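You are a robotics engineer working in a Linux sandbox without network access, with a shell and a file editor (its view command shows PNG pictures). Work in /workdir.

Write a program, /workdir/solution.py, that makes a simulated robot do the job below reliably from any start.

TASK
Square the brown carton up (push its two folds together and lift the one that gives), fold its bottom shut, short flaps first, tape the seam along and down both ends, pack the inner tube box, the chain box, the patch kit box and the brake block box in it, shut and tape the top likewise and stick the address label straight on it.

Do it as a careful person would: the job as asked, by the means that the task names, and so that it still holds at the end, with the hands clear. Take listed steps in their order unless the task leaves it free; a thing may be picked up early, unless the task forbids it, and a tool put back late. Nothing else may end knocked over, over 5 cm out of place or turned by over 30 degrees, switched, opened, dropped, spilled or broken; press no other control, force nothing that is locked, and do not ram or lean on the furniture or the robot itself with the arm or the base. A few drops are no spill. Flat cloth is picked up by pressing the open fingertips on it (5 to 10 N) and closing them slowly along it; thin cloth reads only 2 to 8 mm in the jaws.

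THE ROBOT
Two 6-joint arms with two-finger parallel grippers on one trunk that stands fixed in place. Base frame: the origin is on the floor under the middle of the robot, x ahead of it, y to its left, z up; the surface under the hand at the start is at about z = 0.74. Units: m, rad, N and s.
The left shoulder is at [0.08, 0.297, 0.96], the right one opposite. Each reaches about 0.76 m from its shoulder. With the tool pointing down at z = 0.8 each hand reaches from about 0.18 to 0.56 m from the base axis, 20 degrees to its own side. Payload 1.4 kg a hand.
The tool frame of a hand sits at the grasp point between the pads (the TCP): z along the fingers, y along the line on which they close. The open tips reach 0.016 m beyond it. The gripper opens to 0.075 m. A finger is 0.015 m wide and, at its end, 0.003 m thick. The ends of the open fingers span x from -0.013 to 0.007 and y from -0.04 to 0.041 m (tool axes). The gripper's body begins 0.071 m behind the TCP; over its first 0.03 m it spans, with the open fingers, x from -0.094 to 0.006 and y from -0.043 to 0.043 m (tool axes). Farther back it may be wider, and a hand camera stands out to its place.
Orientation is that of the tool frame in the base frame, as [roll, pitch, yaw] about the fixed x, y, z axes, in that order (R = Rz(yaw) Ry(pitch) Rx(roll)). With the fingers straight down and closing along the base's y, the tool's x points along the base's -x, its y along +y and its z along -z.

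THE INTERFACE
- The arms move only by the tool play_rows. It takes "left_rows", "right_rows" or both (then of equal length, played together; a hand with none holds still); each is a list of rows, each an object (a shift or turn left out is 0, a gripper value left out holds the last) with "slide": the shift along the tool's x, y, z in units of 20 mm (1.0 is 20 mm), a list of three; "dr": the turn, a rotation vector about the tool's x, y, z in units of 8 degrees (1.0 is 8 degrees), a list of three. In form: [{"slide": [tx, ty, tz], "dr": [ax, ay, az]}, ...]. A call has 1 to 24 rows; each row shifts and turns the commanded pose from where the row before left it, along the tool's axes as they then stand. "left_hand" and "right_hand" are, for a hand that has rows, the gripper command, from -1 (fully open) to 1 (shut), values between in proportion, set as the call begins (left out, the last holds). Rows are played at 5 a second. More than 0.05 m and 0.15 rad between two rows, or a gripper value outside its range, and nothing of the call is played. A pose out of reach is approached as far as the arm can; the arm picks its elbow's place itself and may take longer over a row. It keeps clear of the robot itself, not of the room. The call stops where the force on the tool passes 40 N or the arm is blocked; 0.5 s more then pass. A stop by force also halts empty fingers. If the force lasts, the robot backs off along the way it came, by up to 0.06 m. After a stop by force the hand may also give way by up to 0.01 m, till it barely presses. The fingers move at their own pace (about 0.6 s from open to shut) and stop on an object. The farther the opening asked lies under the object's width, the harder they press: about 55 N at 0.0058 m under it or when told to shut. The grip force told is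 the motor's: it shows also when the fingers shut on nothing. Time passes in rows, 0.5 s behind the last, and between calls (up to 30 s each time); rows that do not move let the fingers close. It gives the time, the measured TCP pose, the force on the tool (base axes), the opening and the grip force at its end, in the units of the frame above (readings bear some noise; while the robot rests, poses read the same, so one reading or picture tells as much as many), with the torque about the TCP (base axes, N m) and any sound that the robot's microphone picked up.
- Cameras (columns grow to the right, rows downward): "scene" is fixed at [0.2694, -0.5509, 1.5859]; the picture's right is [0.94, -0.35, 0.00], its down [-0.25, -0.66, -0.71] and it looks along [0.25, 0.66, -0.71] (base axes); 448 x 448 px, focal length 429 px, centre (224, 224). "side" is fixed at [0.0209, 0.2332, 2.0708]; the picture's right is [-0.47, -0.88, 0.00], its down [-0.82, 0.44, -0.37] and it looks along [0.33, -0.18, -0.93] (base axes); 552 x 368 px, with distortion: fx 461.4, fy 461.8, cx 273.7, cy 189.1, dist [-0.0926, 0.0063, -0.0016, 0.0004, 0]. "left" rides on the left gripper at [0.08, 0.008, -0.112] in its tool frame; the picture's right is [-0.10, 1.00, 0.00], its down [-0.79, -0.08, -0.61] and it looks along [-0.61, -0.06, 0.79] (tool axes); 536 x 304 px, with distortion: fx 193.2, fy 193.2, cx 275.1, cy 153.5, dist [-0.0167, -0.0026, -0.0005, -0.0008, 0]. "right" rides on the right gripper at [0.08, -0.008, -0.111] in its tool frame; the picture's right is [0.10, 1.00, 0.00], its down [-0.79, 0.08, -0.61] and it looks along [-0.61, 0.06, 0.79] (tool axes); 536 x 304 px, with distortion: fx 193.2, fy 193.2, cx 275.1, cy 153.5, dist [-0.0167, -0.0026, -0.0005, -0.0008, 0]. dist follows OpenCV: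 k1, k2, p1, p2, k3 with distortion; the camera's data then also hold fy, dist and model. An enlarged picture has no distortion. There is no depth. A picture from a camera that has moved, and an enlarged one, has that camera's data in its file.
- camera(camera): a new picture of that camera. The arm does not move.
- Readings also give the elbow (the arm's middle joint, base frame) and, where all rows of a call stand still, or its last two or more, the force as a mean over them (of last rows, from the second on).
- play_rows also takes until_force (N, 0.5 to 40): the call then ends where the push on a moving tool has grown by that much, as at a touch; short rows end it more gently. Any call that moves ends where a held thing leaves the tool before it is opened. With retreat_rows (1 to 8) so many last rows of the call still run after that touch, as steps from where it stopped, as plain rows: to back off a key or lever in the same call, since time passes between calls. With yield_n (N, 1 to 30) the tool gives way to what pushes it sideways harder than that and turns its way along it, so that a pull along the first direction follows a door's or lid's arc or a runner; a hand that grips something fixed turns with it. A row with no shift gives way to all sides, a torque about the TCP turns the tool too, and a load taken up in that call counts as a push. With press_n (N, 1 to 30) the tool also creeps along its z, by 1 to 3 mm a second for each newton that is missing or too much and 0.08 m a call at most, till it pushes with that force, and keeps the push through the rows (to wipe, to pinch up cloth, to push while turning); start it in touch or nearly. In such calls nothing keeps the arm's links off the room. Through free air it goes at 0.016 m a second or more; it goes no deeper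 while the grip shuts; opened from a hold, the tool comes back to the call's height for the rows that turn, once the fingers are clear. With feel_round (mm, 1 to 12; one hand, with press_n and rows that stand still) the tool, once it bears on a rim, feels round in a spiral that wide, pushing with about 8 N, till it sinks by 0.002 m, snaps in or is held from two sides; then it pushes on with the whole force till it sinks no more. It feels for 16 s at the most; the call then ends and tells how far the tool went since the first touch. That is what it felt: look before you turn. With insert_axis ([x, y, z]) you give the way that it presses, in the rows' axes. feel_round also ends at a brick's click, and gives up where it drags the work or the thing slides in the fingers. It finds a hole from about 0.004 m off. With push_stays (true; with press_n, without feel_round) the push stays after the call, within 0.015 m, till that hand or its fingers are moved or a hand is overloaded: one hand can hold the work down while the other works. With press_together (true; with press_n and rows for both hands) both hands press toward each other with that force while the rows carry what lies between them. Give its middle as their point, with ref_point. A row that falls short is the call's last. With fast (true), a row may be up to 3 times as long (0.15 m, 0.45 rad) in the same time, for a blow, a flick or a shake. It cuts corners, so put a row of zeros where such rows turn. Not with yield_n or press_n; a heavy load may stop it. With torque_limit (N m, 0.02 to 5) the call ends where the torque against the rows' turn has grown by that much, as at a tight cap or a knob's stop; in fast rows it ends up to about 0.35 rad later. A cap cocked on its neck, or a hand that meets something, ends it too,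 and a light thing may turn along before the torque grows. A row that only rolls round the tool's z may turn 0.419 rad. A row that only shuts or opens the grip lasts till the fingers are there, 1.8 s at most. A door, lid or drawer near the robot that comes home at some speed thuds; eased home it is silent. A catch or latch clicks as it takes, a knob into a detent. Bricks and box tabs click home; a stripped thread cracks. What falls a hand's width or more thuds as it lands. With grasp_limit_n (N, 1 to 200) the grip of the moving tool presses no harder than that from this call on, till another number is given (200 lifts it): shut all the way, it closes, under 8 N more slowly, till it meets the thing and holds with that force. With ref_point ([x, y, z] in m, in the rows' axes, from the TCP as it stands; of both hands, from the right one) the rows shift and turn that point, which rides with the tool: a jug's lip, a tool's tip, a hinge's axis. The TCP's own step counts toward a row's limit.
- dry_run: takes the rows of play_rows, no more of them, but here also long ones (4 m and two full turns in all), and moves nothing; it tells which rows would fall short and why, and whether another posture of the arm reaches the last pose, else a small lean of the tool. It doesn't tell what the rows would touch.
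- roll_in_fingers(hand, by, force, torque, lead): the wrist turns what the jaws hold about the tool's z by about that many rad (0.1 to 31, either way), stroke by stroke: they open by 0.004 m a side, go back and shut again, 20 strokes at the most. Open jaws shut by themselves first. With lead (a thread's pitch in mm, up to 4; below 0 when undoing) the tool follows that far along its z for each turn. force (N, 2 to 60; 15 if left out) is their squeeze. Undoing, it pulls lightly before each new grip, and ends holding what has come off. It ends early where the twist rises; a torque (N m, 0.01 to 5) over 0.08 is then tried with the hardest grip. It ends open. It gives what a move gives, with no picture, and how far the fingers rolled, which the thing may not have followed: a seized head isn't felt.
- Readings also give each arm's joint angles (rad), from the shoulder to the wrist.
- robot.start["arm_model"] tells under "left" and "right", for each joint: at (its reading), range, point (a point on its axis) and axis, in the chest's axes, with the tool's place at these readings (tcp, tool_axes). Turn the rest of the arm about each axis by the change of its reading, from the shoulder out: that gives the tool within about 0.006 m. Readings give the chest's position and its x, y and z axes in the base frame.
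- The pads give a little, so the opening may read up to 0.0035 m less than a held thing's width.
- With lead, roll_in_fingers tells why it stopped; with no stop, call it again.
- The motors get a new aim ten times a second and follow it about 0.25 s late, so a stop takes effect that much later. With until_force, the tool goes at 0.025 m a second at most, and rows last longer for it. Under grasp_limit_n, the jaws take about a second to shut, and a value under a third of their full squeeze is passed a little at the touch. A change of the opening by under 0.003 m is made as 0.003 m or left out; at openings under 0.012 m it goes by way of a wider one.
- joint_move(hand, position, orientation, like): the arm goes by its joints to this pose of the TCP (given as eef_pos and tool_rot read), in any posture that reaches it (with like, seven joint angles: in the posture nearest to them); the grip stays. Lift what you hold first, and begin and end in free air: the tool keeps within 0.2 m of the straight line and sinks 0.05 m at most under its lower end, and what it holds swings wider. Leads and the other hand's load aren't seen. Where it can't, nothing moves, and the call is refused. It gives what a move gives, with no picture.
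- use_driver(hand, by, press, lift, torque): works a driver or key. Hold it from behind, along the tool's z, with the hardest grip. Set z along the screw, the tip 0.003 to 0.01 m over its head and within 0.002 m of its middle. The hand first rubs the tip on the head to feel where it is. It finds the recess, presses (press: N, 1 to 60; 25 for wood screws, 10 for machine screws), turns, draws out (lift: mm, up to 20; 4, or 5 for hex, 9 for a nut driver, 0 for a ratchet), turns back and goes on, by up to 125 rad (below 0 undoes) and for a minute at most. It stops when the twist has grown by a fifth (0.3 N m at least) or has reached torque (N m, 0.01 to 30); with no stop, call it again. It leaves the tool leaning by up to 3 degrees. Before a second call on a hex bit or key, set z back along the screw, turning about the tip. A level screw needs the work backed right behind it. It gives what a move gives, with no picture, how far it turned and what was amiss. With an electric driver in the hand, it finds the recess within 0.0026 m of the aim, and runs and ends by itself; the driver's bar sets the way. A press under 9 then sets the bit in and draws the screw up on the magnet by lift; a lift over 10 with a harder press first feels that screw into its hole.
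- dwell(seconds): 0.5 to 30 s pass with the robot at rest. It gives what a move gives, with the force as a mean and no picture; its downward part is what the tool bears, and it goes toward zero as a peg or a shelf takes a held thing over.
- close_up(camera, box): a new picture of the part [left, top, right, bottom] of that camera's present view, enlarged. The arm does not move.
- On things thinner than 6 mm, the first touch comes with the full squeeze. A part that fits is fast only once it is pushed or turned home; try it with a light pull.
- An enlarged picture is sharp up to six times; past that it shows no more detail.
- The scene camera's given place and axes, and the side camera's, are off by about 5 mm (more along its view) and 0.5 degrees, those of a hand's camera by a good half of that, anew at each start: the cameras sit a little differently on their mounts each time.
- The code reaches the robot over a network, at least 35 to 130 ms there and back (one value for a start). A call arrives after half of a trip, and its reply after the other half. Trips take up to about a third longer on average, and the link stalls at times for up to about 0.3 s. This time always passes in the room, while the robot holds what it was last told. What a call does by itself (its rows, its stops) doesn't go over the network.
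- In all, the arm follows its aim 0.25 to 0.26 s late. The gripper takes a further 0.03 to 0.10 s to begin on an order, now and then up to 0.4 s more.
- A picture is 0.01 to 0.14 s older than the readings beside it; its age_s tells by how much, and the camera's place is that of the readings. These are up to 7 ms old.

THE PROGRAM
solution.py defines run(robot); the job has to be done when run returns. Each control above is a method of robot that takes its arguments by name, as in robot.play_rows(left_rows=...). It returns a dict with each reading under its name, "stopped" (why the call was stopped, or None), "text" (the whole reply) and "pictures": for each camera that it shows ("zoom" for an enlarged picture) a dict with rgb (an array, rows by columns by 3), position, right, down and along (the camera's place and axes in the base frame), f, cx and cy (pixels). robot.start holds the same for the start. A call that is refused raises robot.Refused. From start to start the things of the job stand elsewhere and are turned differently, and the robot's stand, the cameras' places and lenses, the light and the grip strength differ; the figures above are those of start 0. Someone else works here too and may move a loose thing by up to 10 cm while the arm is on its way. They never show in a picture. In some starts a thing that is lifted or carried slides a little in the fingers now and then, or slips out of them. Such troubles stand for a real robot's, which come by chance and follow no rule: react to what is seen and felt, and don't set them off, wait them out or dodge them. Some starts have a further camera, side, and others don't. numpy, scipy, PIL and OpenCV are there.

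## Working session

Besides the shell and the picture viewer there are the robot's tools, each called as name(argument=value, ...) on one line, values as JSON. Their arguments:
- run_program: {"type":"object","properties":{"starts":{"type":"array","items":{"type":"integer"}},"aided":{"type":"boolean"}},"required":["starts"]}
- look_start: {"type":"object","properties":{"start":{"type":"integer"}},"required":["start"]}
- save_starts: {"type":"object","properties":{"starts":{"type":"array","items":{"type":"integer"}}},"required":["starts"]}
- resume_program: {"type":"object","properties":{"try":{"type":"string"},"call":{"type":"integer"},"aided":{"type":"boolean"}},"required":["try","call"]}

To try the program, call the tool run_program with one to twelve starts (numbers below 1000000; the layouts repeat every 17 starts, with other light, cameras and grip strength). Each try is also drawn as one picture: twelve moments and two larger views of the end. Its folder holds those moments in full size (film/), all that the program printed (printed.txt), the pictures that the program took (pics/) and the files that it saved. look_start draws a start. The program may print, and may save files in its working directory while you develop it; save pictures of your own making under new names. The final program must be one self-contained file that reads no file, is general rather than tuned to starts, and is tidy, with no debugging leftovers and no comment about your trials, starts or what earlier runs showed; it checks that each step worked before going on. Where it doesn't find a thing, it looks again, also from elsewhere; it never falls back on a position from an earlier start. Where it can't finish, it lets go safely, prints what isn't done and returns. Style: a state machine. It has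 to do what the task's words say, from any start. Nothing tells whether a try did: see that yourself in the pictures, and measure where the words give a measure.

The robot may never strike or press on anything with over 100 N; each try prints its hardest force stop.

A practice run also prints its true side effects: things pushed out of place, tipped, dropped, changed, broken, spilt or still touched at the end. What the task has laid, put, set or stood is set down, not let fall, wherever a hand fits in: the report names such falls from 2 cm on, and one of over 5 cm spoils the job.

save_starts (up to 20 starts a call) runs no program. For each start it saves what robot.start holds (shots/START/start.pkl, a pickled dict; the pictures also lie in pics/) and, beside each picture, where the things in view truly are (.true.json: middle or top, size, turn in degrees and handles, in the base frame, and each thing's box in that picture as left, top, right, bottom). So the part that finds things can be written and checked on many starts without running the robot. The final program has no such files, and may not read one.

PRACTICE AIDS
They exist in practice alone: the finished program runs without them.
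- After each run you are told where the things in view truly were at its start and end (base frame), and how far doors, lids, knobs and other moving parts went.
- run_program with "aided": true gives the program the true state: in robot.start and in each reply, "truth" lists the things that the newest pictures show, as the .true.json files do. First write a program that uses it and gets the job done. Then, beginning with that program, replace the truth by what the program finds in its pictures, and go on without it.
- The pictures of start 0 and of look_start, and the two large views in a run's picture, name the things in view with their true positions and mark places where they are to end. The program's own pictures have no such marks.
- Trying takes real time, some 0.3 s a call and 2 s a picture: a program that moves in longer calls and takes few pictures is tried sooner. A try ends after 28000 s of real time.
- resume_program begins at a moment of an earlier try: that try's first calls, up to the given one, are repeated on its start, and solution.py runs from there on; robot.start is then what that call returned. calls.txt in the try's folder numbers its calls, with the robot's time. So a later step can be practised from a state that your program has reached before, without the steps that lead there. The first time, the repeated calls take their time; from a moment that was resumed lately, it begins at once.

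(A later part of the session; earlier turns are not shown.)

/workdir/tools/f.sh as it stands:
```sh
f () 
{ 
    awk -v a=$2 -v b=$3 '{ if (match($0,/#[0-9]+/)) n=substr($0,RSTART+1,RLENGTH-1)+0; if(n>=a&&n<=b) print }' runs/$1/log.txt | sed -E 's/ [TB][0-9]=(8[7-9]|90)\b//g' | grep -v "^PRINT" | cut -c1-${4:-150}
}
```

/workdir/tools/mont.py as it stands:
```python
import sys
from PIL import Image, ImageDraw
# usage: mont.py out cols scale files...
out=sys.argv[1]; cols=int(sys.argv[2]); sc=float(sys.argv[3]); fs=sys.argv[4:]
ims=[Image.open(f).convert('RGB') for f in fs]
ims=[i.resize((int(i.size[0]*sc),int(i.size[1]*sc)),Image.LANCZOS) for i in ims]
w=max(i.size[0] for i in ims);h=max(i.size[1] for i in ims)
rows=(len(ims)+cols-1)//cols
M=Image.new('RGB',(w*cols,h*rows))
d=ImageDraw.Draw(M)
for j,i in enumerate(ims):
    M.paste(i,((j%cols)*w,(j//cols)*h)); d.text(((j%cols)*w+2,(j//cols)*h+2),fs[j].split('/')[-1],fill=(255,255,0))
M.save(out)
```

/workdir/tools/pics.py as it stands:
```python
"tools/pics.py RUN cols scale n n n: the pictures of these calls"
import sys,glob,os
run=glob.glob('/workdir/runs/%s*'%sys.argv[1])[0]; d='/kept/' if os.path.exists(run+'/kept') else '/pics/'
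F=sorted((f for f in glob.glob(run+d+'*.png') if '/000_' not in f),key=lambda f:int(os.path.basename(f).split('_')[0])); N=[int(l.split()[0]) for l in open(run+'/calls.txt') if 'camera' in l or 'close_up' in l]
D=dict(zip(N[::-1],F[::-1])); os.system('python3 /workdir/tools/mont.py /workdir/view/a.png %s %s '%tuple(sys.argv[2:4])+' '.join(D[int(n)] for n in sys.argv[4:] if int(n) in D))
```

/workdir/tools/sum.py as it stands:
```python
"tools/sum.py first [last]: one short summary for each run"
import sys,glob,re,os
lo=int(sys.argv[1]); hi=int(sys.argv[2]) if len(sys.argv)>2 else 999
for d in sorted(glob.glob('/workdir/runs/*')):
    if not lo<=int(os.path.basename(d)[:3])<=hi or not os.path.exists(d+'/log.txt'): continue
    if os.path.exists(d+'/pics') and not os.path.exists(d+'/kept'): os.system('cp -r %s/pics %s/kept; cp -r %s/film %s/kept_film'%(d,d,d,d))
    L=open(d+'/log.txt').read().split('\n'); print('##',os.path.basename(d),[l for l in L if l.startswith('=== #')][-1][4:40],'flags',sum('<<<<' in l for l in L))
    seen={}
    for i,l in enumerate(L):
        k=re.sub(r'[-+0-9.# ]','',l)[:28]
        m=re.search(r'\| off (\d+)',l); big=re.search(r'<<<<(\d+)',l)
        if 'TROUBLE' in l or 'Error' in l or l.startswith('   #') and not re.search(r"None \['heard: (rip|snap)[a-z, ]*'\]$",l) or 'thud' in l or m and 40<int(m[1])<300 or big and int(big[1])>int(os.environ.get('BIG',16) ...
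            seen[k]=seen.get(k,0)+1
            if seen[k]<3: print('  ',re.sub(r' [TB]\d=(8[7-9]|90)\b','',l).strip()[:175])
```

run_program(starts=[134,135,137,138,139,140,141,142], aided=true)

```text
start 134: the program ran to its end; ended at 1340 s after 867 calls; force stops 0; side effects: none; picture: runs/125_start134/film.png
truly, at the start (base frame, m): inner tube box middle [0.452, 0.116, 0.761], turned 168.0 degrees; brown carton inside top [0.455, -0.09, 0.823], turned -90.0 degrees; chain box middle [0.586, 0.09, 0.755], turned 106.0 degrees; patch kit box middle [0.56, 0.218, 0.752], turned -93.0 degrees; brake block box middle [0.494, 0.295, 0.755], turned 16.0 degrees; address label middle [0.675, 0.14, 0.815], turned -90.0 degrees; brown carton left bottom flap middle [0.413, -0.06, 0.748], turned to 0.0 degrees (shut 90.0, open 0.0); brown carton front bottom flap middle [0.409, -0.09, 0.742], turned to 0.0 degrees (shut 90.0, open 0.0); brown carton left wall middle [0.5, -0.06, 0.748], turned to 2.0 degrees (shut 90.0, open 0.0); brown carton back bottom flap middle [0.409, -0.25, 0.751], turned to 0.0 degrees (shut 90.0, open 0.0); brown carton back wall middle [0.5, -0.25, 0.751], turned to 178.0 degrees (shut 90.0, open 0.0); brown carton left top flap middle [0.587, -0.06, 0.748], turned to 0.0 degrees (shut 90.0, open 0.0); brown carton front top flap middle [0.591, -0.09, 0.742], turned to 0.0 degrees (shut 90.0, open 0.0); brown carton back top flap middle [0.591, -0.25, 0.751], turned to 0.0 degrees (shut 90.0, open 0.0)
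truly, at the end (base frame, m): brown carton middle [0.493, -0.1, 0.792], turned -96.0 degrees; inner tube box middle [0.409, -0.147, 0.768], turned 84.0 degrees; brown carton inside top [0.412, -0.091, 0.748], turned -96.0 degrees; chain box middle [0.421, -0.034, 0.762], turned -96.0 degrees; patch kit box middle [0.41, -0.15, 0.801], turned -94.0 degrees; brake block box middle [0.417, -0.039, 0.792], turned 83.0 degrees; address label middle [0.374, -0.097, 0.845], turned 175.0 degrees; brown carton right top flap middle [0.403, -0.164, 0.839], turned to 90.0 degrees (shut 90.0, open 0.0); brown carton back top flap middle [0.371, -0.092, 0.843], turned to 90.3 degrees (shut 90.0, open 0.0); brown carton right wall middle [0.4, -0.205, 0.792], turned to 88.3 degrees (shut 90.0, open 0.0); brown carton front top flap middle [0.453, -0.096, 0.843], turned to 90.2 degrees (shut 90.0, open 0.0); brown carton back wall middle [0.33, -0.088, 0.792], turned to 91.7 degrees (shut 90.0, open 0.0); door middle [-0.099, 0.472, 0.999], turned to 0.0 degrees (shut 0.0, open 100.0)
truly, parts that move: brown carton left bottom flap turns from 90 (shut) to 0 (open) degrees: 0 at the start, -8.7 to 118.3 on the way, 89.7 at the end; brown carton front bottom flap turns from 90 (shut) to 0 (open) degrees: 0 at the start, 0 to 90.3 on the way, 90 at the end; brown carton left wall turns from 90 (shut) to 0 (open) degrees: 2 at the start, 2 to 135 on the way, 88.3 at the end; brown carton back bottom flap turns from 90 (shut) to 0 (open) degrees: 0 at the start, -3.2 to 90.3 on the way, 90 at the end; brown carton back wall turns from 90 (shut) to 0 (open) degrees: 178 at the start, 45 to 178 on the way, 91.7 at the end; brown carton left top flap turns from 90 (shut) to 0 (open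) degrees: 0 at the start, 0 to 111.9 on the way, 90 at the end; brown carton front top flap turns from 90 (shut) to 0 (open) degrees: 0 at the start, -1.2 to 90.3 on the way, 90.2 at the end; brown carton back top flap turns from 90 (shut) to 0 (open) degrees: 0 at the start, -0.6 to 90.3 on the way, 90.3 at the end
Done.

start 135: the program ran to its end; ended at 1641 s after 1015 calls; force stops 0; side effects: none; picture: runs/125_start135/film.png
truly, at the start (base frame, m): brown carton middle [0.449, -0.021, 0.742], turned -65.0 degrees; inner tube box middle [0.378, 0.254, 0.761], turned 150.0 degrees; brown carton inside top [0.409, -0.04, 0.823], turned -65.0 degrees; chain box middle [0.381, 0.375, 0.755], turned 108.0 degrees; patch kit box middle [0.529, 0.237, 0.752], turned -152.0 degrees; brake block box middle [0.656, 0.364, 0.755], turned 73.0 degrees; address label middle [0.686, 0.215, 0.815], turned -97.0 degrees; brown carton left bottom flap middle [0.357, -0.031, 0.748], turned to 0.0 degrees (shut 90.0, open 0.0); brown carton front bottom flap middle [0.367, -0.06, 0.742], turned to 0.0 degrees (shut 90.0, open 0.0); brown carton left wall middle [0.436, 0.007, 0.748], turned to 2.0 degrees (shut 90.0, open 0.0); brown carton back bottom flap middle [0.435, -0.204, 0.751], turned to 0.0 degrees (shut 90.0, open 0.0); brown carton left top flap middle [0.515, 0.044, 0.748], turned to 0.0 degrees (shut 90.0, open 0.0); brown carton back wall middle [0.517, -0.165, 0.751], turned to 178.0 degrees (shut 90.0, open 0.0); brown carton front top flap middle [0.532, 0.019, 0.742], turned to 0.0 degrees (shut 90.0, open 0.0); brown carton back top flap middle [0.6, -0.126, 0.751], turned to 0.0 degrees (shut 90.0, open 0.0); label feeder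 middle [0.712, 0.212, 0.777], turned -97.0 degrees
truly, at the end (base frame, m): brown carton middle [0.481, -0.083, 0.792], turned -90.0 degrees; inner tube box middle [0.397, -0.135, 0.768], turned 91.0 degrees; brown carton inside top [0.399, -0.083, 0.748], turned -90.0 degrees; chain box middle [0.4, -0.021, 0.762], turned 91.0 degrees; patch kit box middle [0.398, -0.141, 0.801], turned 91.0 degrees; brake block box middle [0.402, -0.026, 0.792], turned 91.0 degrees; address label middle [0.358, -0.094, 0.845], turned -180.0 degrees; brown carton right top flap middle [0.399, -0.154, 0.839], turned to 90.0 degrees (shut 90.0, open 0.0); brown carton back top flap middle [0.358, -0.083, 0.843], turned to 90.2 degrees (shut 90.0, open 0.0); brown carton right wall middle [0.399, -0.195, 0.792], turned to 89.9 degrees (shut 90.0, open 0.0); brown carton front top flap middle [0.44, -0.083, 0.843], turned to 90.2 degrees (shut 90.0, open 0.0)
truly, parts that move: brown carton left bottom flap turns from 90 (shut) to 0 (open) degrees: 0 at the start, 0 to 118 on the way, 89.7 at the end; brown carton front bottom flap turns from 90 (shut) to 0 (open) degrees: 0 at the start, 0 to 90.3 on the way, 90 at the end; brown carton left wall turns from 90 (shut) to 0 (open) degrees: 2 at the start, 2 to 135 on the way, 89.9 at the end; brown carton back bottom flap turns from 90 (shut) to 0 (open) degrees: 0 at the start, -3.6 to 90.3 on the way, 90 at the end; brown carton left top flap turns from 90 (shut) to 0 (open) degrees: 0 at the start, -0.4 to 109 on the way, 90 at the end; brown carton back wall turns from 90 (shut) to 0 (open) degrees: 178 at the start, 45 to 178 on the way, 90.1 at the end; brown carton front top flap turns from 90 (shut) to 0 (open) degrees: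 0 at the start, -2.4 to 90.3 on the way, 90.2 at the end; brown carton back top flap turns from 90 (shut) to 0 (open) degrees: 0 at the start, -1.3 to 90.3 on the way, 90.2 at the end
tape: the tape does not take
Done.

start 137: the program ran to its end; ended at 1626 s after 701 calls; force stops 0; side effects: none; picture: runs/125_start137/film.png
truly, at the start (base frame, m): brown carton middle [0.352, -0.032, 0.742], turned -91.0 degrees; inner tube box middle [0.38, 0.217, 0.761], turned 26.0 degrees; brown carton inside top [0.307, -0.031, 0.823], turned -91.0 degrees; chain box middle [0.356, 0.404, 0.755], turned 135.0 degrees; patch kit box middle [0.491, 0.152, 0.752], turned -108.0 degrees; brake block box middle [0.466, 0.344, 0.755], turned -97.0 degrees; address label middle [0.599, 0.275, 0.815], turned -95.0 degrees; brown carton left bottom flap middle [0.265, 0.0, 0.748], turned to 0.0 degrees (shut 90.0, open 0.0); brown carton front bottom flap middle [0.26, -0.03, 0.742], turned to 0.0 degrees (shut 90.0, open 0.0); brown carton left wall middle [0.352, -0.002, 0.748], turned to 2.0 degrees (shut 90.0, open 0.0); brown carton left top flap middle [0.44, -0.004, 0.748], turned to 0.0 degrees (shut 90.0, open 0.0); brown carton back bottom flap middle [0.257, -0.19, 0.751], turned to 0.0 degrees (shut 90.0, open 0.0); brown carton front top flap middle [0.443, -0.034, 0.742], turned to 0.0 degrees (shut 90.0, open 0.0); brown carton back wall middle [0.348, -0.192, 0.751], turned to 178.0 degrees (shut 90.0, open 0.0); brown carton right bottom flap middle [0.26, -0.22, 0.745], turned to -0.0 degrees (shut 90.0, open 0.0); brown carton right wall middle [0.348, -0.222, 0.745], turned to 2.0 degrees (shut 90.0, open 0.0)
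truly, at the end (base frame, m): brown carton middle [0.301, -0.082, 0.871], turned -95.0 degrees; inner tube box middle [0.38, 0.217, 0.761], turned 26.0 degrees; chain box middle [0.356, 0.404, 0.755], turned 135.0 degrees; patch kit box middle [0.491, 0.152, 0.752], turned -108.0 degrees; brake block box middle [0.466, 0.344, 0.755], turned -97.0 degrees; address label middle [0.599, 0.275, 0.815], turned -95.0 degrees; brown carton back bottom flap middle [0.446, -0.097, 0.958], turned to 26.8 degrees (shut 90.0, open 0.0); brown carton right bottom flap middle [0.377, -0.161, 0.921], turned to 85.7 degrees (shut 90.0, open 0.0); brown carton back wall middle [0.464, -0.098, 0.871], turned to 90.9 degrees (shut 90.0, open 0.0); brown carton right wall middle [0.373, -0.202, 0.871], turned to 89.1 degrees (shut 90.0, open 0.0); brown carton left bottom flap middle [0.389, -0.019, 0.923], turned to 82.7 degrees (shut 90.0, open 0.0); brown carton front bottom flap middle [0.302, -0.082, 0.963], turned to 0.6 degrees (shut 90.0, open 0.0); brown carton back top flap middle [0.463, -0.098, 0.78], turned to 1.4 degrees (shut 90.0, open 0.0); brown carton right top flap middle [0.373, -0.202, 0.784], turned to -0.0 degrees (shut 90.0, open 0.0); brown carton left wall middle [0.393, 0.021, 0.871], turned to 89.1 degrees (shut 90.0, open 0.0); brown carton front top flap middle [0.302, -0.082, 0.78], turned to 0.2 degrees (shut 90.0, open 0.0)
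truly, parts that move: brown carton left bottom flap turns from 90 (shut) to 0 (open) degrees: 0 at the start, -1.1 to 109.7 on the way, 82.7 at the end; brown carton front bottom flap turns from 90 (shut) to 0 (open) degrees: 0 at the start, 0 to 0.6 on the way, 0.6 at the end; brown carton left wall turns from 90 (shut) to 0 (open) degrees: 2 at the start, 2 to 135 on the way, 89.1 at the end; brown carton left top flap turns from 90 (shut) to 0 (open) degrees: 0 at the start, 0 to 0 on the way, 0 at the end; brown carton back bottom flap turns from 90 (shut) to 0 (open) degrees: 0 at the start, -1.5 to 54.5 on the way, 26.8 at the end; brown carton front top flap turns from 90 (shut) to 0 (open) degrees: 0 at the start, -0.9 to 1.9 on the way, 0.2 at the end; brown carton back wall turns from 90 (shut) to 0 (open) degrees: 178 at the start, 45 to 178 on the way, 90.9 at the end; brown carton right bottom flap turns from 90 (shut) to 0 (open) degrees: -0 at the start, -0 to 102.3 on the way, 85.7 at the end
fold_long_flaps: a move was cut short: left hand out of reach, approached as far as the arm can: row 5 (row 5: joint 4 at its end (1 is at the shoulde
fold_long_flaps: the jaws missed a flap
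fold_long_flaps: the jaws missed a flap
fold_long_flaps: the jaws missed a flap
fold_long_flaps: the jaws missed a flap
fold_long_flaps: the jaws missed a flap
fold_long_flaps: the jaws missed a flap
fold_long_flaps: the jaws missed a flap
fold_long_flaps: the jaws missed a flap
fold_long_flaps: the jaws missed a flap
fold_long_flaps: the jaws missed a flap

start 138: the program ran to its end; ended at 3440 s after 1843 calls; force stops 0; side effects: spares gun is still touched; picture: runs/125_start138/film.png
truly, at the start (base frame, m): brown carton middle [0.331, 0.069, 0.742], turned -80.0 degrees; inner tube box middle [0.252, 0.461, 0.761], turned 144.0 degrees; brown carton inside top [0.287, 0.061, 0.823], turned -80.0 degrees; chain box middle [0.337, 0.337, 0.755], turned 15.0 degrees; patch kit box middle [0.362, 0.244, 0.752], turned -83.0 degrees; brake block box middle [0.231, 0.276, 0.755], turned -29.0 degrees; address label middle [0.513, 0.328, 0.815], turned -89.0 degrees; brown carton front bottom flap middle [0.241, 0.052, 0.742], turned to 0.0 degrees (shut 90.0, open 0.0); brown carton left bottom flap middle [0.239, 0.082, 0.748], turned to 0.0 degrees (shut 90.0, open 0.0); brown carton left wall middle [0.325, 0.098, 0.748], turned to 2.0 degrees (shut 90.0, open 0.0); brown carton back bottom flap middle [0.269, -0.105, 0.751], turned to 0.0 degrees (shut 90.0, open 0.0); brown carton back wall middle [0.359, -0.089, 0.751], turned to 178.0 degrees (shut 90.0, open 0.0); brown carton left top flap middle [0.411, 0.114, 0.748], turned to 0.0 degrees (shut 90.0, open 0.0); brown carton front top flap middle [0.42, 0.085, 0.742], turned to 0.0 degrees (shut 90.0, open 0.0); brown carton back top flap middle [0.449, -0.072, 0.751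], turned to 0.0 degrees (shut 90.0, open 0.0); label feeder middle [0.539, 0.328, 0.777], turned -89.0 degrees
truly, at the end (base frame, m): brown carton middle [0.471, -0.093, 0.792], turned -95.0 degrees; chain box middle [0.397, -0.026, 0.762], turned 83.0 degrees; patch kit box middle [0.385, -0.144, 0.801], turned -96.0 degrees; brake block box middle [0.397, -0.031, 0.792], turned 84.0 degrees; address label middle [0.513, 0.328, 0.815], turned -89.0 degrees; red tape gun middle [0.386, -0.15, 0.994], turned 39.0 degrees; brown carton right top flap middle [0.381, -0.158, 0.839], turned to 90.0 degrees (shut 90.0, open 0.0); brown carton back top flap middle [0.348, -0.086, 0.843], turned to 90.3 degrees (shut 90.0, open 0.0); brown carton front top flap middle [0.431, -0.089, 0.843], turned to 90.3 degrees (shut 90.0, open 0.0); brown carton left top flap middle [0.397, -0.017, 0.839], turned to 90.0 degrees (shut 90.0, open 0.0); brown carton right wall middle [0.379, -0.199, 0.792], turned to 88.2 degrees (shut 90.0, open 0.0); brown carton back wall middle [0.308, -0.082, 0.792], turned to 91.8 degrees (shut 90.0, open 0.0); brown carton left wall middle [0.4, 0.024, 0.792], turned to 88.2 degrees (shut 90.0, open 0.0); brown carton back bottom flap middle [0.348, -0.086, 0.742], turned to 90.0 degrees (shut 90.0, open 0.0); brown carton front bottom flap middle [0.431, -0.089, 0.742], turned to 90.0 degrees (shut 90.0, open 0.0); brown carton left bottom flap middle [0.397, -0.017, 0.745], turned to 89.7 degrees (shut 90.0, open 0.0)
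truly, parts that move: brown carton front bottom flap turns from 90 (shut) to 0 (open) degrees: 0 at the start, 0 to 90.3 on the way, 90 at the end; brown carton left bottom flap turns from 90 (shut) to 0 (open) degrees: 0 at the start, -7.7 to 113.5 on the way, 89.7 at the end; brown carton left wall turns from 90 (shut) to 0 (open) degrees: 2 at the start, 2 to 135 on the way, 88.2 at the end; brown carton back bottom flap turns from 90 (shut) to 0 (open) degrees: 0 at the start, -1.6 to 90.3 on the way, 90 at the end; brown carton back wall turns from 90 (shut) to 0 (open) degrees: 178 at the start, 45 to 178 on the way, 91.8 at the end; brown carton left top flap turns from 90 (shut) to 0 (open) degrees: 0 at the start, -1.8 to 112.1 on the way, 90 at the end; brown carton front top flap turns from 90 (shut) to 0 (open) degrees: 0 at the start, -1.2 to 90.3 on the way, 90.3 at the end; brown carton back top flap turns from 90 (shut) to 0 (open) degrees: 0 at the start, 0 to 90.3 on the way, 90.3 at the end
tape_far_end: the carton is not to be seen
tape_far_end: the carton is not to be seen
take_stock: a move was cut short: stopped in row 11 (right hand): the held thing left the tool; the commanded pose is now the measured one
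tape_far_end: the carton is not to be seen
tape_far_end: the carton is not to be seen
tape_far_end: the carton is not to be seen
tape: the gun has turned in the fingers
retrieve_gun: no posture serves to put the gun down
tape_far_end: the carton is not to be seen
tape_far_end: the carton is not to be seen
tape_far_end: the carton is not to be seen

start 139: the program ran to its end; ended at 1525 s after 937 calls; force stops 0; side effects: none; picture: runs/125_start139/film.png
truly, at the start (base frame, m): brown carton middle [0.45, -0.09, 0.742], turned -90.0 degrees; inner tube box middle [0.461, 0.283, 0.761], turned -176.0 degrees; brown carton inside top [0.405, -0.09, 0.823], turned -90.0 degrees; chain box middle [0.363, 0.169, 0.755], turned -29.0 degrees; patch kit box middle [0.5, 0.062, 0.752], turned 15.0 degrees; brake block box middle [0.51, 0.15, 0.755], turned -72.0 degrees; address label middle [0.625, 0.14, 0.815], turned -90.0 degrees; brown carton left bottom flap middle [0.363, -0.06, 0.748], turned to 0.0 degrees (shut 90.0, open 0.0); brown carton front bottom flap middle [0.359, -0.09, 0.742], turned to 0.0 degrees (shut 90.0, open 0.0); brown carton back bottom flap middle [0.359, -0.25, 0.751], turned to 0.0 degrees (shut 90.0, open 0.0); brown carton left wall middle [0.45, -0.06, 0.748], turned to 2.0 degrees (shut 90.0, open 0.0); brown carton right bottom flap middle [0.362, -0.28, 0.745], turned to -0.0 degrees (shut 90.0, open 0.0); brown carton back wall middle [0.45, -0.25, 0.751], turned to 178.0 degrees (shut 90.0, open 0.0); brown carton right wall middle [0.45, -0.28, 0.745], turned to 2.0 degrees (shut 90.0, open 0.0); brown carton left top flap middle [0.537, -0.06, 0.748], turned to 0.0 degrees (shut 90.0, open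 0.0); brown carton front top flap middle [0.541, -0.09, 0.742], turned to 0.0 degrees (shut 90.0, open 0.0)
truly, at the end (base frame, m): brown carton middle [0.474, -0.103, 0.792], turned -96.0 degrees; inner tube box middle [0.388, -0.148, 0.768], turned 85.0 degrees; brown carton inside top [0.392, -0.095, 0.748], turned -96.0 degrees; chain box middle [0.399, -0.033, 0.762], turned 85.0 degrees; patch kit box middle [0.386, -0.158, 0.801], turned -95.0 degrees; brake block box middle [0.398, -0.039, 0.792], turned -95.0 degrees; address label middle [0.345, -0.1, 0.845], turned 174.0 degrees; brown carton right top flap middle [0.385, -0.166, 0.839], turned to 90.0 degrees (shut 90.0, open 0.0); brown carton back top flap middle [0.351, -0.092, 0.843], turned to 90.3 degrees (shut 90.0, open 0.0); brown carton right wall middle [0.381, -0.207, 0.792], turned to 89.3 degrees (shut 90.0, open 0.0); brown carton front top flap middle [0.433, -0.099, 0.843], turned to 90.2 degrees (shut 90.0, open 0.0); brown carton back wall middle [0.311, -0.088, 0.792], turned to 90.7 degrees (shut 90.0, open 0.0)
truly, parts that move: brown carton left bottom flap turns from 90 (shut) to 0 (open) degrees: 0 at the start, -5.3 to 113 on the way, 89.7 at the end; brown carton front bottom flap turns from 90 (shut) to 0 (open) degrees: 0 at the start, -1.5 to 90.3 on the way, 90 at the end; brown carton back bottom flap turns from 90 (shut) to 0 (open) degrees: 0 at the start, -4.5 to 90.3 on the way, 90 at the end; brown carton left wall turns from 90 (shut) to 0 (open) degrees: 2 at the start, 2 to 135 on the way, 89.3 at the end; brown carton right bottom flap turns from 90 (shut) to 0 (open) degrees: -0 at the start, -7.8 to 102.8 on the way, 89.7 at the end; brown carton back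 wall turns from 90 (shut) to 0 (open) degrees: 178 at the start, 45 to 178 on the way, 90.7 at the end; brown carton right wall turns from 90 (shut) to 0 (open) degrees: 2 at the start, 2 to 135 on the way, 89.3 at the end; brown carton left top flap turns from 90 (shut) to 0 (open) degrees: 0 at the start, -1.2 to 108.6 on the way, 90 at the end
Done.

start 140: the program ran to its end; ended at 1500 s after 922 calls; force stops 0; side effects: none; picture: runs/125_start140/film.png
truly, at the start (base frame, m): brown carton middle [0.39, -0.052, 0.742], turned -80.0 degrees; inner tube box middle [0.29, 0.131, 0.761], turned 22.0 degrees; brown carton inside top [0.346, -0.06, 0.824], turned -80.0 degrees; chain box middle [0.621, 0.273, 0.755], turned 168.0 degrees; patch kit box middle [0.411, 0.269, 0.752], turned 179.0 degrees; brake block box middle [0.377, 0.363, 0.755], turned -77.0 degrees; address label middle [0.612, 0.159, 0.815], turned -88.0 degrees; brown carton left bottom flap middle [0.298, -0.038, 0.748], turned to 0.0 degrees (shut 90.0, open 0.0); brown carton front bottom flap middle [0.3, -0.069, 0.742], turned to 0.0 degrees (shut 90.0, open 0.0); brown carton left wall middle [0.385, -0.023, 0.748], turned to 2.0 degrees (shut 90.0, open 0.0); brown carton back bottom flap middle [0.329, -0.226, 0.751], turned to 0.0 degrees (shut 90.0, open 0.0); brown carton left top flap middle [0.471, -0.007, 0.748], turned to 0.0 degrees (shut 90.0, open 0.0); brown carton front top flap middle [0.48, -0.036, 0.742], turned to 0.0 degrees (shut 90.0, open 0.0); brown carton back wall middle [0.418, -0.21, 0.751], turned to 178.0 degrees (shut 90.0, open 0.0); brown carton right bottom flap middle [0.338, -0.255, 0.745], turned to -0.0 degrees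 (shut 90.0, open 0.0); label feeder middle [0.638, 0.159, 0.777], turned -88.0 degrees
truly, at the end (base frame, m): brown carton middle [0.478, -0.091, 0.792], turned -93.0 degrees; inner tube box middle [0.394, -0.14, 0.768], turned 88.0 degrees; brown carton inside top [0.396, -0.087, 0.748], turned -93.0 degrees; chain box middle [0.402, -0.023, 0.762], turned 88.0 degrees; patch kit box middle [0.396, -0.146, 0.801], turned 89.0 degrees; brake block box middle [0.402, -0.027, 0.792], turned 88.0 degrees; address label middle [0.354, -0.095, 0.845], turned 177.0 degrees; brown carton right top flap middle [0.392, -0.159, 0.839], turned to 90.0 degrees (shut 90.0, open 0.0); brown carton back top flap middle [0.355, -0.087, 0.843], turned to 90.3 degrees (shut 90.0, open 0.0); brown carton right wall middle [0.39, -0.199, 0.792], turned to 89.4 degrees (shut 90.0, open 0.0); brown carton front top flap middle [0.437, -0.089, 0.843], turned to 90.2 degrees (shut 90.0, open 0.0)
truly, parts that move: brown carton left bottom flap turns from 90 (shut) to 0 (open) degrees: 0 at the start, -4.7 to 111 on the way, 89.7 at the end; brown carton front bottom flap turns from 90 (shut) to 0 (open) degrees: 0 at the start, 0 to 90.3 on the way, 90 at the end; brown carton left wall turns from 90 (shut) to 0 (open) degrees: 2 at the start, 2 to 135 on the way, 89.4 at the end; brown carton back bottom flap turns from 90 (shut) to 0 (open) degrees: 0 at the start, -2.1 to 90.3 on the way, 90 at the end; brown carton left top flap turns from 90 (shut) to 0 (open) degrees: 0 at the start, -5.4 to 108.3 on the way, 90 at the end; brown carton front top flap turns from 90 (shut) to 0 (open) degrees: 0 at the start, -2 to 90.3 on the way, 90.2 at the end; brown carton back wall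 turns from 90 (shut) to 0 (open) degrees: 178 at the start, 45 to 178 on the way, 90.6 at the end; brown carton right bottom flap turns from 90 (shut) to 0 (open) degrees: -0 at the start, -3.7 to 111.5 on the way, 89.7 at the end
pack: a move was cut short: stopped in row 1 (left hand): the held thing left the tool; the commanded pose is now the measured one
Done.

start 141: the program ran to its end; ended at 1669 s after 1054 calls; force stops 0; side effects: none; picture: runs/125_start141/film.png
truly, at the start (base frame, m): brown carton middle [0.415, -0.051, 0.742], turned -88.0 degrees; inner tube box middle [0.331, 0.156, 0.761], turned -46.0 degrees; brown carton inside top [0.371, -0.052, 0.823], turned -88.0 degrees; chain box middle [0.324, 0.282, 0.755], turned 25.0 degrees; patch kit box middle [0.446, 0.122, 0.752], turned -42.0 degrees; brake block box middle [0.469, 0.213, 0.755], turned -114.0 degrees; address label middle [0.585, 0.239, 0.815], turned -120.0 degrees; brown carton left bottom flap middle [0.327, -0.024, 0.748], turned to 0.0 degrees (shut 90.0, open 0.0); brown carton front bottom flap middle [0.324, -0.054, 0.742], turned to 0.0 degrees (shut 90.0, open 0.0); brown carton left wall middle [0.414, -0.021, 0.748], turned to 2.0 degrees (shut 90.0, open 0.0); brown carton back bottom flap middle [0.33, -0.214, 0.751], turned to 0.0 degrees (shut 90.0, open 0.0); brown carton back wall middle [0.422, -0.21, 0.751], turned to 178.0 degrees (shut 90.0, open 0.0); brown carton right bottom flap middle [0.335, -0.244, 0.745], turned to -0.0 degrees (shut 90.0, open 0.0); brown carton left top flap middle [0.501, -0.017, 0.748], turned to 0.0 degrees (shut 90.0, open 0.0); brown carton front top flap middle [0.507, -0.047, 0.742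], turned to 0.0 degrees (shut 90.0, open 0.0); brown carton right wall middle [0.423, -0.241, 0.745], turned to 2.0 degrees (shut 90.0, open 0.0)
truly, at the end (base frame, m): brown carton middle [0.474, -0.096, 0.792], turned -94.0 degrees; inner tube box middle [0.391, -0.143, 0.768], turned -92.0 degrees; brown carton inside top [0.393, -0.09, 0.748], turned -94.0 degrees; chain box middle [0.399, -0.031, 0.762], turned -94.0 degrees; patch kit box middle [0.387, -0.151, 0.801], turned -93.0 degrees; brake block box middle [0.399, -0.033, 0.792], turned -93.0 degrees; address label middle [0.348, -0.089, 0.845], turned 177.0 degrees; brown carton right top flap middle [0.388, -0.161, 0.839], turned to 90.0 degrees (shut 90.0, open 0.0); brown carton back top flap middle [0.352, -0.087, 0.843], turned to 90.3 degrees (shut 90.0, open 0.0); brown carton right wall middle [0.385, -0.201, 0.792], turned to 90.0 degrees (shut 90.0, open 0.0); brown carton front top flap middle [0.434, -0.093, 0.843], turned to 90.2 degrees (shut 90.0, open 0.0)
truly, parts that move: brown carton left bottom flap turns from 90 (shut) to 0 (open) degrees: 0 at the start, -1.5 to 116.7 on the way, 89.7 at the end; brown carton front bottom flap turns from 90 (shut) to 0 (open) degrees: 0 at the start, 0 to 90.3 on the way, 90 at the end; brown carton left wall turns from 90 (shut) to 0 (open) degrees: 2 at the start, 2 to 135 on the way, 90 at the end; brown carton back bottom flap turns from 90 (shut) to 0 (open) degrees: 0 at the start, -0.3 to 90.3 on the way, 90 at the end; brown carton back wall turns from 90 (shut) to 0 (open) degrees: 178 at the start, 45 to 178 on the way, 90 at the end; brown carton right bottom flap turns from 90 (shut) to 0 (open) degrees: -0 at the start,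 -6 to 113.2 on the way, 89.7 at the end; brown carton left top flap turns from 90 (shut) to 0 (open) degrees: 0 at the start, -0.1 to 111.5 on the way, 90 at the end; brown carton front top flap turns from 90 (shut) to 0 (open) degrees: 0 at the start, -2.2 to 90.3 on the way, 90.2 at the end
tape: a move was cut short: stopped in row 21 (right hand): the held thing left the tool; the commanded pose is now the measured one
lay_gun_ready: the gun does not stay where it was seen
lay_gun_ready: no posture serves to take the gun
Done.

start 142: the program ran to its end; ended at 1421 s after 895 calls; force stops 0; side effects: none; picture: runs/125_start142/film.png
truly, at the start (base frame, m): brown carton middle [0.401, -0.016, 0.742], turned -68.0 degrees; inner tube box middle [0.291, 0.16, 0.761], turned 15.0 degrees; brown carton inside top [0.36, -0.033, 0.823], turned -68.0 degrees; chain box middle [0.304, 0.29, 0.755], turned -19.0 degrees; patch kit box middle [0.416, 0.18, 0.752], turned -109.0 degrees; brake block box middle [0.445, 0.312, 0.755], turned 15.0 degrees; address label middle [0.603, 0.174, 0.815], turned -59.0 degrees; brown carton front bottom flap middle [0.317, -0.051, 0.742], turned to 0.0 degrees (shut 90.0, open 0.0); brown carton left bottom flap middle [0.309, -0.022, 0.748], turned to 0.0 degrees (shut 90.0, open 0.0); brown carton left wall middle [0.39, 0.012, 0.748], turned to 2.0 degrees (shut 90.0, open 0.0); brown carton back bottom flap middle [0.378, -0.199, 0.751], turned to 0.0 degrees (shut 90.0, open 0.0); brown carton back wall middle [0.462, -0.164, 0.751], turned to 178.0 degrees (shut 90.0, open 0.0); brown carton right bottom flap middle [0.393, -0.225, 0.745], turned to -0.0 degrees (shut 90.0, open 0.0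); brown carton right wall middle [0.474, -0.192, 0.745], turned to 2.0 degrees (shut 90.0, open 0.0); brown carton left top flap middle [0.47, 0.045, 0.748], turned to 0.0 degrees (shut 90.0, open 0.0); brown carton front top flap middle [0.485, 0.019, 0.742], turned to 0.0 degrees (shut 90.0, open 0.0)
truly, at the end (base frame, m): brown carton middle [0.469, -0.111, 0.792], turned -92.0 degrees; inner tube box middle [0.386, -0.162, 0.768], turned 88.0 degrees; chain box middle [0.39, -0.049, 0.762], turned 88.0 degrees; patch kit box middle [0.386, -0.167, 0.801], turned -92.0 degrees; brake block box middle [0.392, -0.051, 0.792], turned 87.0 degrees; address label middle [0.345, -0.117, 0.845], turned 178.0 degrees; brown carton right top flap middle [0.385, -0.179, 0.839], turned to 90.0 degrees (shut 90.0, open 0.0); brown carton back top flap middle [0.346, -0.106, 0.843], turned to 90.3 degrees (shut 90.0, open 0.0); brown carton right wall middle [0.383, -0.22, 0.792], turned to 90.2 degrees (shut 90.0, open 0.0); brown carton front top flap middle [0.429, -0.11, 0.843], turned to 90.2 degrees (shut 90.0, open 0.0); brown carton back wall middle [0.306, -0.104, 0.792], turned to 89.8 degrees (shut 90.0, open 0.0)
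truly, parts that move: brown carton front bottom flap turns from 90 (shut) to 0 (open) degrees: 0 at the start, 0 to 90.3 on the way, 90 at the end; brown carton left bottom flap turns from 90 (shut) to 0 (open) degrees: 0 at the start, -1.3 to 118.6 on the way, 89.7 at the end; brown carton left wall turns from 90 (shut) to 0 (open) degrees: 2 at the start, 2 to 135 on the way, 90.2 at the end; brown carton back bottom flap turns from 90 (shut) to 0 (open) degrees: 0 at the start, 0 to 90.3 on the way, 90 at the end; brown carton back wall turns from 90 (shut) to 0 (open) degrees: 178 at the start, 45 to 178 on the way, 89.8 at the end; brown carton right bottom flap turns from 90 (shut) to 0 (open) degrees: -0 at the start, -8.3 to 117.9 on the way, 89.7 at the end; brown carton right wall turns from 90 (shut) to 0 (open) degrees: 2 at the start, 2 to 135 on the way, 90.2 at the end; brown carton left top flap turns from 90 (shut) to 0 (open) degrees: 0 at the start, 0 to 109.8 on the way, 90 at the end
Done.
```

```bash
cd /workdir; python3 tools/sum.py 125 2>&1 | cut -c1-220 | head -70
```

```text
## 125_start134 #865 finish t=1335 cpu=154  flags 26
   #46 take_in brake block box [0.488 0.307 0.755] -167 | off 787 slrl 3.20/0.51 2s -6 +12 +0 yaw-2.7 <<<<17
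   #46 take_in brake block box [0.488 0.308 0.755] -167 | off 1 slrl 3.66/0.67 2s -6 +13 +0 yaw-2.9 <<<<18
   #489 None ["right hand out of reach, approached as far as the arm can: row 1 (row 1: the arm can't take that pose from this posture; short by 0.0 m and 0.052 rad)"]
## 125_start135 #1013 finish t=1636 cpu=174  flags 36
   #164 squeeze_folds carton 0.401 -0.061 0.765 u102 z0.00 th15  | off 27 slr 5.13/0.11 4s -2 -5 +10 yaw-3.5 th-4  <<<<17
   #222 confirm carton 0.371 -0.093 0.871 u79 z-1.00 th89 B0=64 B1=-2 B2=80 | off 6 slr 5.28/0.06 0s -5 +1 -1 yaw-0.9 th+1 B2+24 <<<<24
   TROUBLE the tape does not take #318 ['tape:2577']
   #320 refused row 1 steps farther than a row can; nothing moved
   #543 None ["left hand out of reach, approached as far as the arm can: row 1 (row 1: the arm can't take that pose from this posture; short by 0.0 m and 0.07 rad)"]
   #625 pack chain box [ 0.382 -0.003  0.762] 92 | off 18 sr 1.92/0.05 0s -8 +19 +0 yaw-0.9 <<<<22
   #664 None ["left hand out of reach, approached as far as the arm can: row 1 (row 1: the arm can't take that pose from this posture; short by 0.0 m and 0.052 rad)"]
## 125_start137 #693 fold_long_flaps t=1609 cpu=242  flags 60
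   #216 None ['left hand out of reach, approached as far as the arm can: row 5 (row 5: joint 4 at its end (1 is at the shoulder); short by 0.008 m and 0.017 rad)']
   TROUBLE a move was cut short: left hand out of reach, approached as far as the arm can: row 5 (row 5: joint 4 at its end (1 is at the shoulder); short by 0.008 m and 0.017 rad
   #243 take_stock carton 0.379 -0.086 0.871 u86 z-1.00 th90 B0=85 T1=4 B1=27 B2=84 | off 11 lslr 18.02/1.01 6s -2 +1 -1 yaw+0.5 th+0 T1-4 B1-32 T3+4 <<<<32
   #250 pinch carton 0.379 -0.086 0.871 u86 z-1.00 th90 B0=85 B1=27 B2=84 T3=4 | off 2 slr 4.54/0.40 1s -1 +0 -1 yaw+0.8 th+0 T0+4 B1-32 T3-3 <<<<32
   TROUBLE the jaws missed a flap #252 ['fold_long_flaps:2490', 'pinch:2473']
   #272 take_stock carton 0.379 -0.086 0.871 u86 z-1.00 th90 T0=4 B0=85 B1=27 B2=84 | off 2 lslr 17.89/1.04 4s -3 -0 -1 yaw+0.4 th+0 B1-38 T3+3 <<<<38
   #296 pinch carton 0.379 -0.086 0.871 u86 z-1.00 th90 T0=6 B0=85 B1=27 B2=84 T3=4 | off 2 slr 2.54/0.25 1s -2 +2 -1 yaw+0.2 th+1 B1-43 <<<<43
   #303 pinch carton 0.379 -0.086 0.871 u86 z-1.00 th90 T0=6 B0=85 B1=27 B2=84 T3=5 | off 0 slr 2.51/0.25 1s -2 +1 -1 yaw+0.3 th+1 B1-45 <<<<45
   TROUBLE the jaws missed a flap #305 ['fold_long_flaps:2490', 'pinch:2473']
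   #328 take_stock carton 0.377 -0.091 0.871 u85 z-1.00 th89 T0=6 B0=83 B1=27 B2=85 T3=5 | off 2 lslr 17.51/1.50 4s -0 +5 -1 yaw+1.8 th+1 B0+3 B1-48 <<<<48
   #328 take_stock inner tube box [0.39  0.202 0.761] 78 | off 115 lslr 0.52/0.49 1s +12 -17 +0 yaw+52.1 <<<<100
   #383 take_stock inner tube box [0.41  0.212 0.761] 104 | off 174 lslr 0.57/0.70 1s +32 -8 +0 yaw+78.5 <<<<151
   #456 pinch carton 0.380 -0.088 0.871 u85 z-1.00 th89 B0=83 B1=27 B2=86 | off 2 sl 2.12/0.25 1s -2 +1 -1 yaw+0.2 th+0 B1-53 <<<<53
   #478 take_stock carton 0.380 -0.088 0.871 u85 z-1.00 th89 B0=83 B1=27 B2=86 T3=2 | off 2 lslr 17.94/0.99 4s -1 -0 -1 yaw+0.1 th+0 B1-50 <<<<50
   #505 pinch carton 0.380 -0.088 0.871 u85 z-1.00 th89 B0=83 B1=27 B2=86 | off 1 sl 2.11/0.26 1s -1 -0 -1 yaw+0.2 th+0 B1-51 B2+3 <<<<51
   #527 take_stock carton 0.380 -0.088 0.871 u85 z-1.00 th89 B0=83 B1=27 B2=86 T3=2 | off 1 lslr 17.95/1.02 4s -1 -0 -1 yaw+0.1 th+0 B1-50 <<<<50
## 125_start138 #1840 tape_far_end t=3431 cpu=341  flags 3
   #191 None ["right hand out of reach, approached as far as the arm can: row 1 (row 1: the arm can't take that pose from this posture; short by 0.0 m and 0.052 rad)"]
   TROUBLE the carton is not to be seen #899 ['tape_far_end:2586', 'confirm:1933', 'find:1927']
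   TROUBLE the carton is not to be seen #1010 ['tape_far_end:2586', 'confirm:1933', 'find:1927']
   #1014 stopped in row 11 (right hand): the held thing left the tool; the commanded pose is now the measured one []
   TROUBLE a move was cut short: stopped in row 11 (right hand): the held thing left the tool; the commanded pose is now the measured one #1016 ['take_stock:2058', 'let_go:2207',
   #1038 take_stock gun [ 0.413 -0.498  0.769] 36 | off 76 lslr 2.14/0.00 1s
   TROUBLE the gun has turned in the fingers #1463 ['tape:2573']
   TROUBLE no posture serves to put the gun down #1469 ['retrieve_gun:2248', 'let_go:2207', 'put_down:2174', 'best_of:633']
   #1485 None ['heard: thud']
## 125_start139 #935 finish t=1520 cpu=185  flags 3
   #201 None ["right hand out of reach, approached as far as the arm can: row 1 (row 1: the arm can't take that pose from this posture; short by 0.0 m and 0.087 rad)"]
   #238 None ["right hand out of reach, approached as far as the arm can: row 1 (row 1: the arm can't take that pose from this posture; short by 0.0 m and 0.105 rad)"]
   #485 take_box chain box [0.406 0.124 0.755] -20 | off 82 sr 0.58/0.05 0s +2 +4 +0 yaw+7.4 <<<<15
## 125_start140 #920 finish t=1496 cpu=168  flags 33
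   #453 fetch_box chain box [0.535 0.342 0.755] 160 | off 48 slr 3.16/0.15 0s -8 +3 +0 yaw-0.6 <<<<9
   #520 None ["right hand out of reach, approached as far as the arm can: row 1 (row 1: the arm can't take that pose from this posture; short by 0.0 m and 0.052 rad)"]
   #581 stopped in row 1 (left hand): the held thing left the tool; the commanded pose is now the measured one []
   TROUBLE a move was cut short: stopped in row 1 (left hand): the held thing left the tool; the commanded pose is now the measured one #583 ['pack:2680', 'put_down:2171', 'trave
## 125_start141 #1052 finish t=1665 cpu=179  flags 23
   #494 take_box chain box [0.354 0.185 0.755] 118 | off 75 sr 1.92/0.09 0s -5 +2 +0 yaw-3.8 <<<<11
   #747 stopped in row 21 (right hand): the held thing left the tool; the commanded pose is now the measured one []
   TROUBLE a move was cut short: stopped in row 21 (right hand): the held thing left the tool; the commanded pose is now the measured one #749 ['tape:2571', 'approach:2122', 'tra
   #764 retrieve_gun gun [ 0.282 -0.497  0.769] -46 | off 241 rsrs 1.95/0.49 1s
   #769 take_gun gun [ 0.27  -0.467  0.769] -15 | off 86 slr 0.81/0.35 0s +5 +39 -12 yaw+12.3 <<<<60
   #775 take_gun gun [ 0.265 -0.513  0.769] -35 | off 82 slr 1.22/0.05 0s -0 -7 -12 yaw-8.3 <<<<26
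   TROUBLE the gun does not stay where it was seen #787 ['lay_gun_ready:2240', 'move_gun:2232', 'take_gun:2222', 'approach:2127']
   #807 take_stock gun [ 0.308 -0.512  0.769] 82 | off 248 lslr 0.77/0.05 1s
   #812 take_gun gun [ 0.232 -0.614  0.769] 61 | off 163 sr 1.48/0.01 0s +21 -39 +0 yaw+78.2 <<<<162
   TROUBLE no posture serves to take the gun #812 ['lay_gun_ready:2240', 'move_gun:2232', 'take_gun:2222', 'approach:2120', 'plan:2219', 'best_of:633']
   #840 take_stock gun [ 0.204 -0.578  0.769] -16 | off 182 rsrs 4.41/0.57 1s
## 125_start142 #893 finish t=1417 cpu=161  flags 2
   #180 None ["left hand out of reach, approached as far as the arm can: row 1 (row 1: the arm can't take that pose from this posture; short by 0.0 m and 0.052 rad)"]
   #426 None ["left hand out of reach, approached as far as the arm can: row 1 (row 1: the arm can't take that pose from this posture; short by 0.0 m and 0.052 rad)"]
   #472 take_box chain box [0.263 0.135 0.755] 91 | off 71 sr 1.68/0.04 0s -1 +1 +0 yaw+1.8
```

```bash
cd /workdir; cp -r src src_125; source tools/f.sh; f 125_start137 195 300 175 | grep -vE "take_stock (gun|inner|chain|patch|brake)" | head -34
```

```text
#200 confirm carton 0.386 -0.087 0.871 u87 z-1.00 th90 B0=100 T1=3 B2=101 | off 2 slr 8.02/0.16 0s -1 -1 -1 yaw+0.2 th+1 B1+3 B2-3 T3+3 B3+7 
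=== #200 fold_long_flaps t=394 cpu=106 
#207 pinch carton 0.386 -0.087 0.871 u87 z-1.00 th90 B0=100 T1=3 B2=101 | off 1 slr 7.81/0.12 0s -1 -1 -1 yaw+0.4 th-0 B1-3 B2-5 B3+3 
#212 pinch carton 0.386 -0.087 0.871 u87 z-1.00 th90 B0=100 T1=3 B2=101 | off 1 slr 7.52/0.10 0s -1 -1 -1 yaw+0.9 th-0 B2-5 
   #216 None ['left hand out of reach, approached as far as the arm can: row 5 (row 5: joint 4 at its end (1 is at the shoulder); short by 0.008 m and 0.017 rad)']
TROUBLE a move was cut short: left hand out of reach, approached as far as the arm can: row 5 (row 5: joint 4 at its end (1 is at the shoulder); short by 0.008 m and 0.017 rad
l [ 0.379 -0.1    1.03 ] err [0 0 0] dq [ 0.  -0.2  0.5 -0.2 -0.   0. ] F [ 0.1 -0.1  0. ] w 0.0749
r [ 0.416 -0.185  0.954] err [0 0 0] dq [0. 0. 0. 0. 0. 0.] F [0. 0. 0.] w 0.0027
=== #218 take_stock t=415 cpu=107 
#243 take_stock carton 0.379 -0.086 0.871 u86 z-1.00 th90 B0=85 T1=4 B1=27 B2=84 | off 11 lslr 18.02/1.01 6s -2 +1 -1 yaw+0.5 th+0 T1-4 B1-32 T3+4 <<<<32
=== #243 fold_again t=475 cpu=119 
=== #243 fold_long_flaps t=475 cpu=120 
#250 pinch carton 0.379 -0.086 0.871 u86 z-1.00 th90 B0=85 B1=27 B2=84 T3=4 | off 2 slr 4.54/0.40 1s -1 +0 -1 yaw+0.8 th+0 T0+4 B1-32 T3-3 <<<<32
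TROUBLE the jaws missed a flap #252 ['fold_long_flaps:2490', 'pinch:2473']
l [0.268 0.302 1.19 ] err [-3 -1  1] dq [ 0.9 -0.4  0.6 -0.1 -1.4 -0.2] F [ 0.4 -0.8 -0.8] w 0.0749
r [ 0.462 -0.185  0.977] err [ 2  1 -1] dq [-0.2  0.1 -0.2  0.2  0.2 -0.7] F [-0.6 -1.8  1.1] w 0.0000
=== #252 take_stock t=500 cpu=121 
#272 take_stock carton 0.379 -0.086 0.871 u86 z-1.00 th90 T0=4 B0=85 B1=27 B2=84 | off 2 lslr 17.89/1.04 4s -3 -0 -1 yaw+0.4 th+0 B1-38 T3+3 <<<<38
=== #291 fold_again t=605 cpu=133 
=== #291 fold_long_flaps t=605 cpu=133 
#296 pinch carton 0.379 -0.086 0.871 u86 z-1.00 th90 T0=6 B0=85 B1=27 B2=84 T3=4 | off 2 slr 2.54/0.25 1s -2 +2 -1 yaw+0.2 th+1 B1-43 <<<<43
```

```bash
cd /workdir; source tools/f.sh; f 125_start138 870 905 175 | head -20; echo ...; f 125_start138 1455 1500 175 | head -16; python3 tools/pics.py 125_start138 3 1 897 898 899 1008 1009 1010
```

```text
#873 take_gun gun [ 0.381 -0.449  0.769] 37 | off 0 slr 2.56/0.47 0s -1 -0 +0 yaw+2.3 
#886 tape carton 0.383 -0.088 0.792 u85 z1.00 th88 | off 1 sl 2.47/0.12 1s -1 +1 +0 yaw-0.3 th-0  
#887 held gun slid [ 1. -2.  2.] [-0.1  1.  -1.3] +1 -1 +1 yaw-4.6 tilt-1.0 | +1 +3 +0 yaw+1.4 tilt-0.0 |
   #892 None ['heard: rip, rip']
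   roll #892 [-0.126 -0.02  79.     4.     0.   ] [-123.   -3.  -16.]
   roll #893 [-0.126 -0.003 79.     2.5    0.   ] [-122.   -4.    4.]
   #894 None ['heard: rip']
   roll #894 [-0.121  0.003 79.     2.5    0.   ] [-118.   -2.    8.]
   roll #895 [-0.116  0.009 79.     2.5    0.   ] [-96.  -3.  15.]
   #896 None ['heard: rip, rip']
   roll #896 [-0.015  0.012 92.     1.    -4.5  ] [-11.   0.  11.]
=== #896 tape_far_end t=1504 cpu=179 
#899 confirm carton 0.383 -0.088 0.792 u85 z1.00 th88 | off 1 s 0.14/0.03 0s +0 +1 +0 yaw-0.3 th-0  
TROUBLE the carton is not to be seen #899 ['tape_far_end:2586', 'confirm:1933', 'find:1927']
l [0.284 0.304 1.189] err [1 0 1] dq [ 1.1 -0.5  0.1  0.8 -0.6 -0.6] F [-2.1  0.1  1.9] w 0.0450
r [ 0.382 -0.095  0.856] err [ 1  7 -1] dq [ 0.  -0.  -0.4  2.4  0.1 -0.6] F [-1.9  0.2 -2.2] w 0.0219
=== #899 take_stock t=1512 cpu=180 
   #902 None ['heard: snap']
#904 held gun slid [ 0. -3.  0.] [ 0.   3.9 -0.3] +1 -1 +5 yaw-0.7 tilt-4.0 | +3 -3 +1 yaw-1.0 tilt-0.2 |
   felt 16.1
...
#1462 tape carton 0.383 -0.088 0.792 u85 z1.00 th88 | off 2 sl 2.38/0.11 1s -1 +1 +0 yaw-0.3 th+0  
#1463 held gun slid [ 3. -1. -2.] [-0.  26.2 -0.5] -27 +8 +45 yaw-46.1 tilt-11.0 | -0 +9 +53 yaw+24.0 tilt+14.8 |
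TROUBLE the gun has turned in the fingers #1463 ['tape:2573']
l [ 0.383 -0.012  0.84 ] err [-5  7 -5] dq [-0.3  1.9  0.7  2.   1.4  0.2] F [  0.    0.2 -14.6] w 0.0450
r [ 0.369 -0.231  0.8  ] err [0 1 0] dq [ 0.6 -1.  -0.7 -1.6 -0.7 -1.8] F [-20.9   2.1  17.6] w 0.0219
=== #1463 retrieve_gun t=2682 cpu=283 
#1469 held gun slid [-8. -1.  2.] [-0.1 22.5 -0.8] -35 -38 -21 yaw-0.2 tilt-10.4 | -32 -37 -41 yaw-1.0 tilt+12.1 |
TROUBLE no posture serves to put the gun down #1469 ['retrieve_gun:2248', 'let_go:2207', 'put_down:2174', 'best_of:633']
free_place right 10244 of 2: 0:[ 0.   -0.73  1.  ] sph51/61 -119mm; 1:[ 0.   -0.73  1.  ] sph51/61 -119mm
free_place right 10170 of 2: 0:[ 0.   -0.73  1.  ] sph51/61 -79mm; 1:[ 0.   -0.73  1.  ] sph51/61 -79mm
=== #1469 take_stock t=2696 cpu=284 
#1474 held gun slid [-4. -1.  0.] [ 0.   9.6 -0.2] -19 -26 -56 yaw-2.9 tilt-32.0 | -16 -25 -64 yaw-3.2 tilt-22.3 |
   felt -7.9
   #1485 None ['heard: thud']
#1489 put_down gun [ 0.398 -0.339  0.769] 45 | off 36 sr 2.83/0.09 0s -1 -6 +0 yaw-0.5 
```

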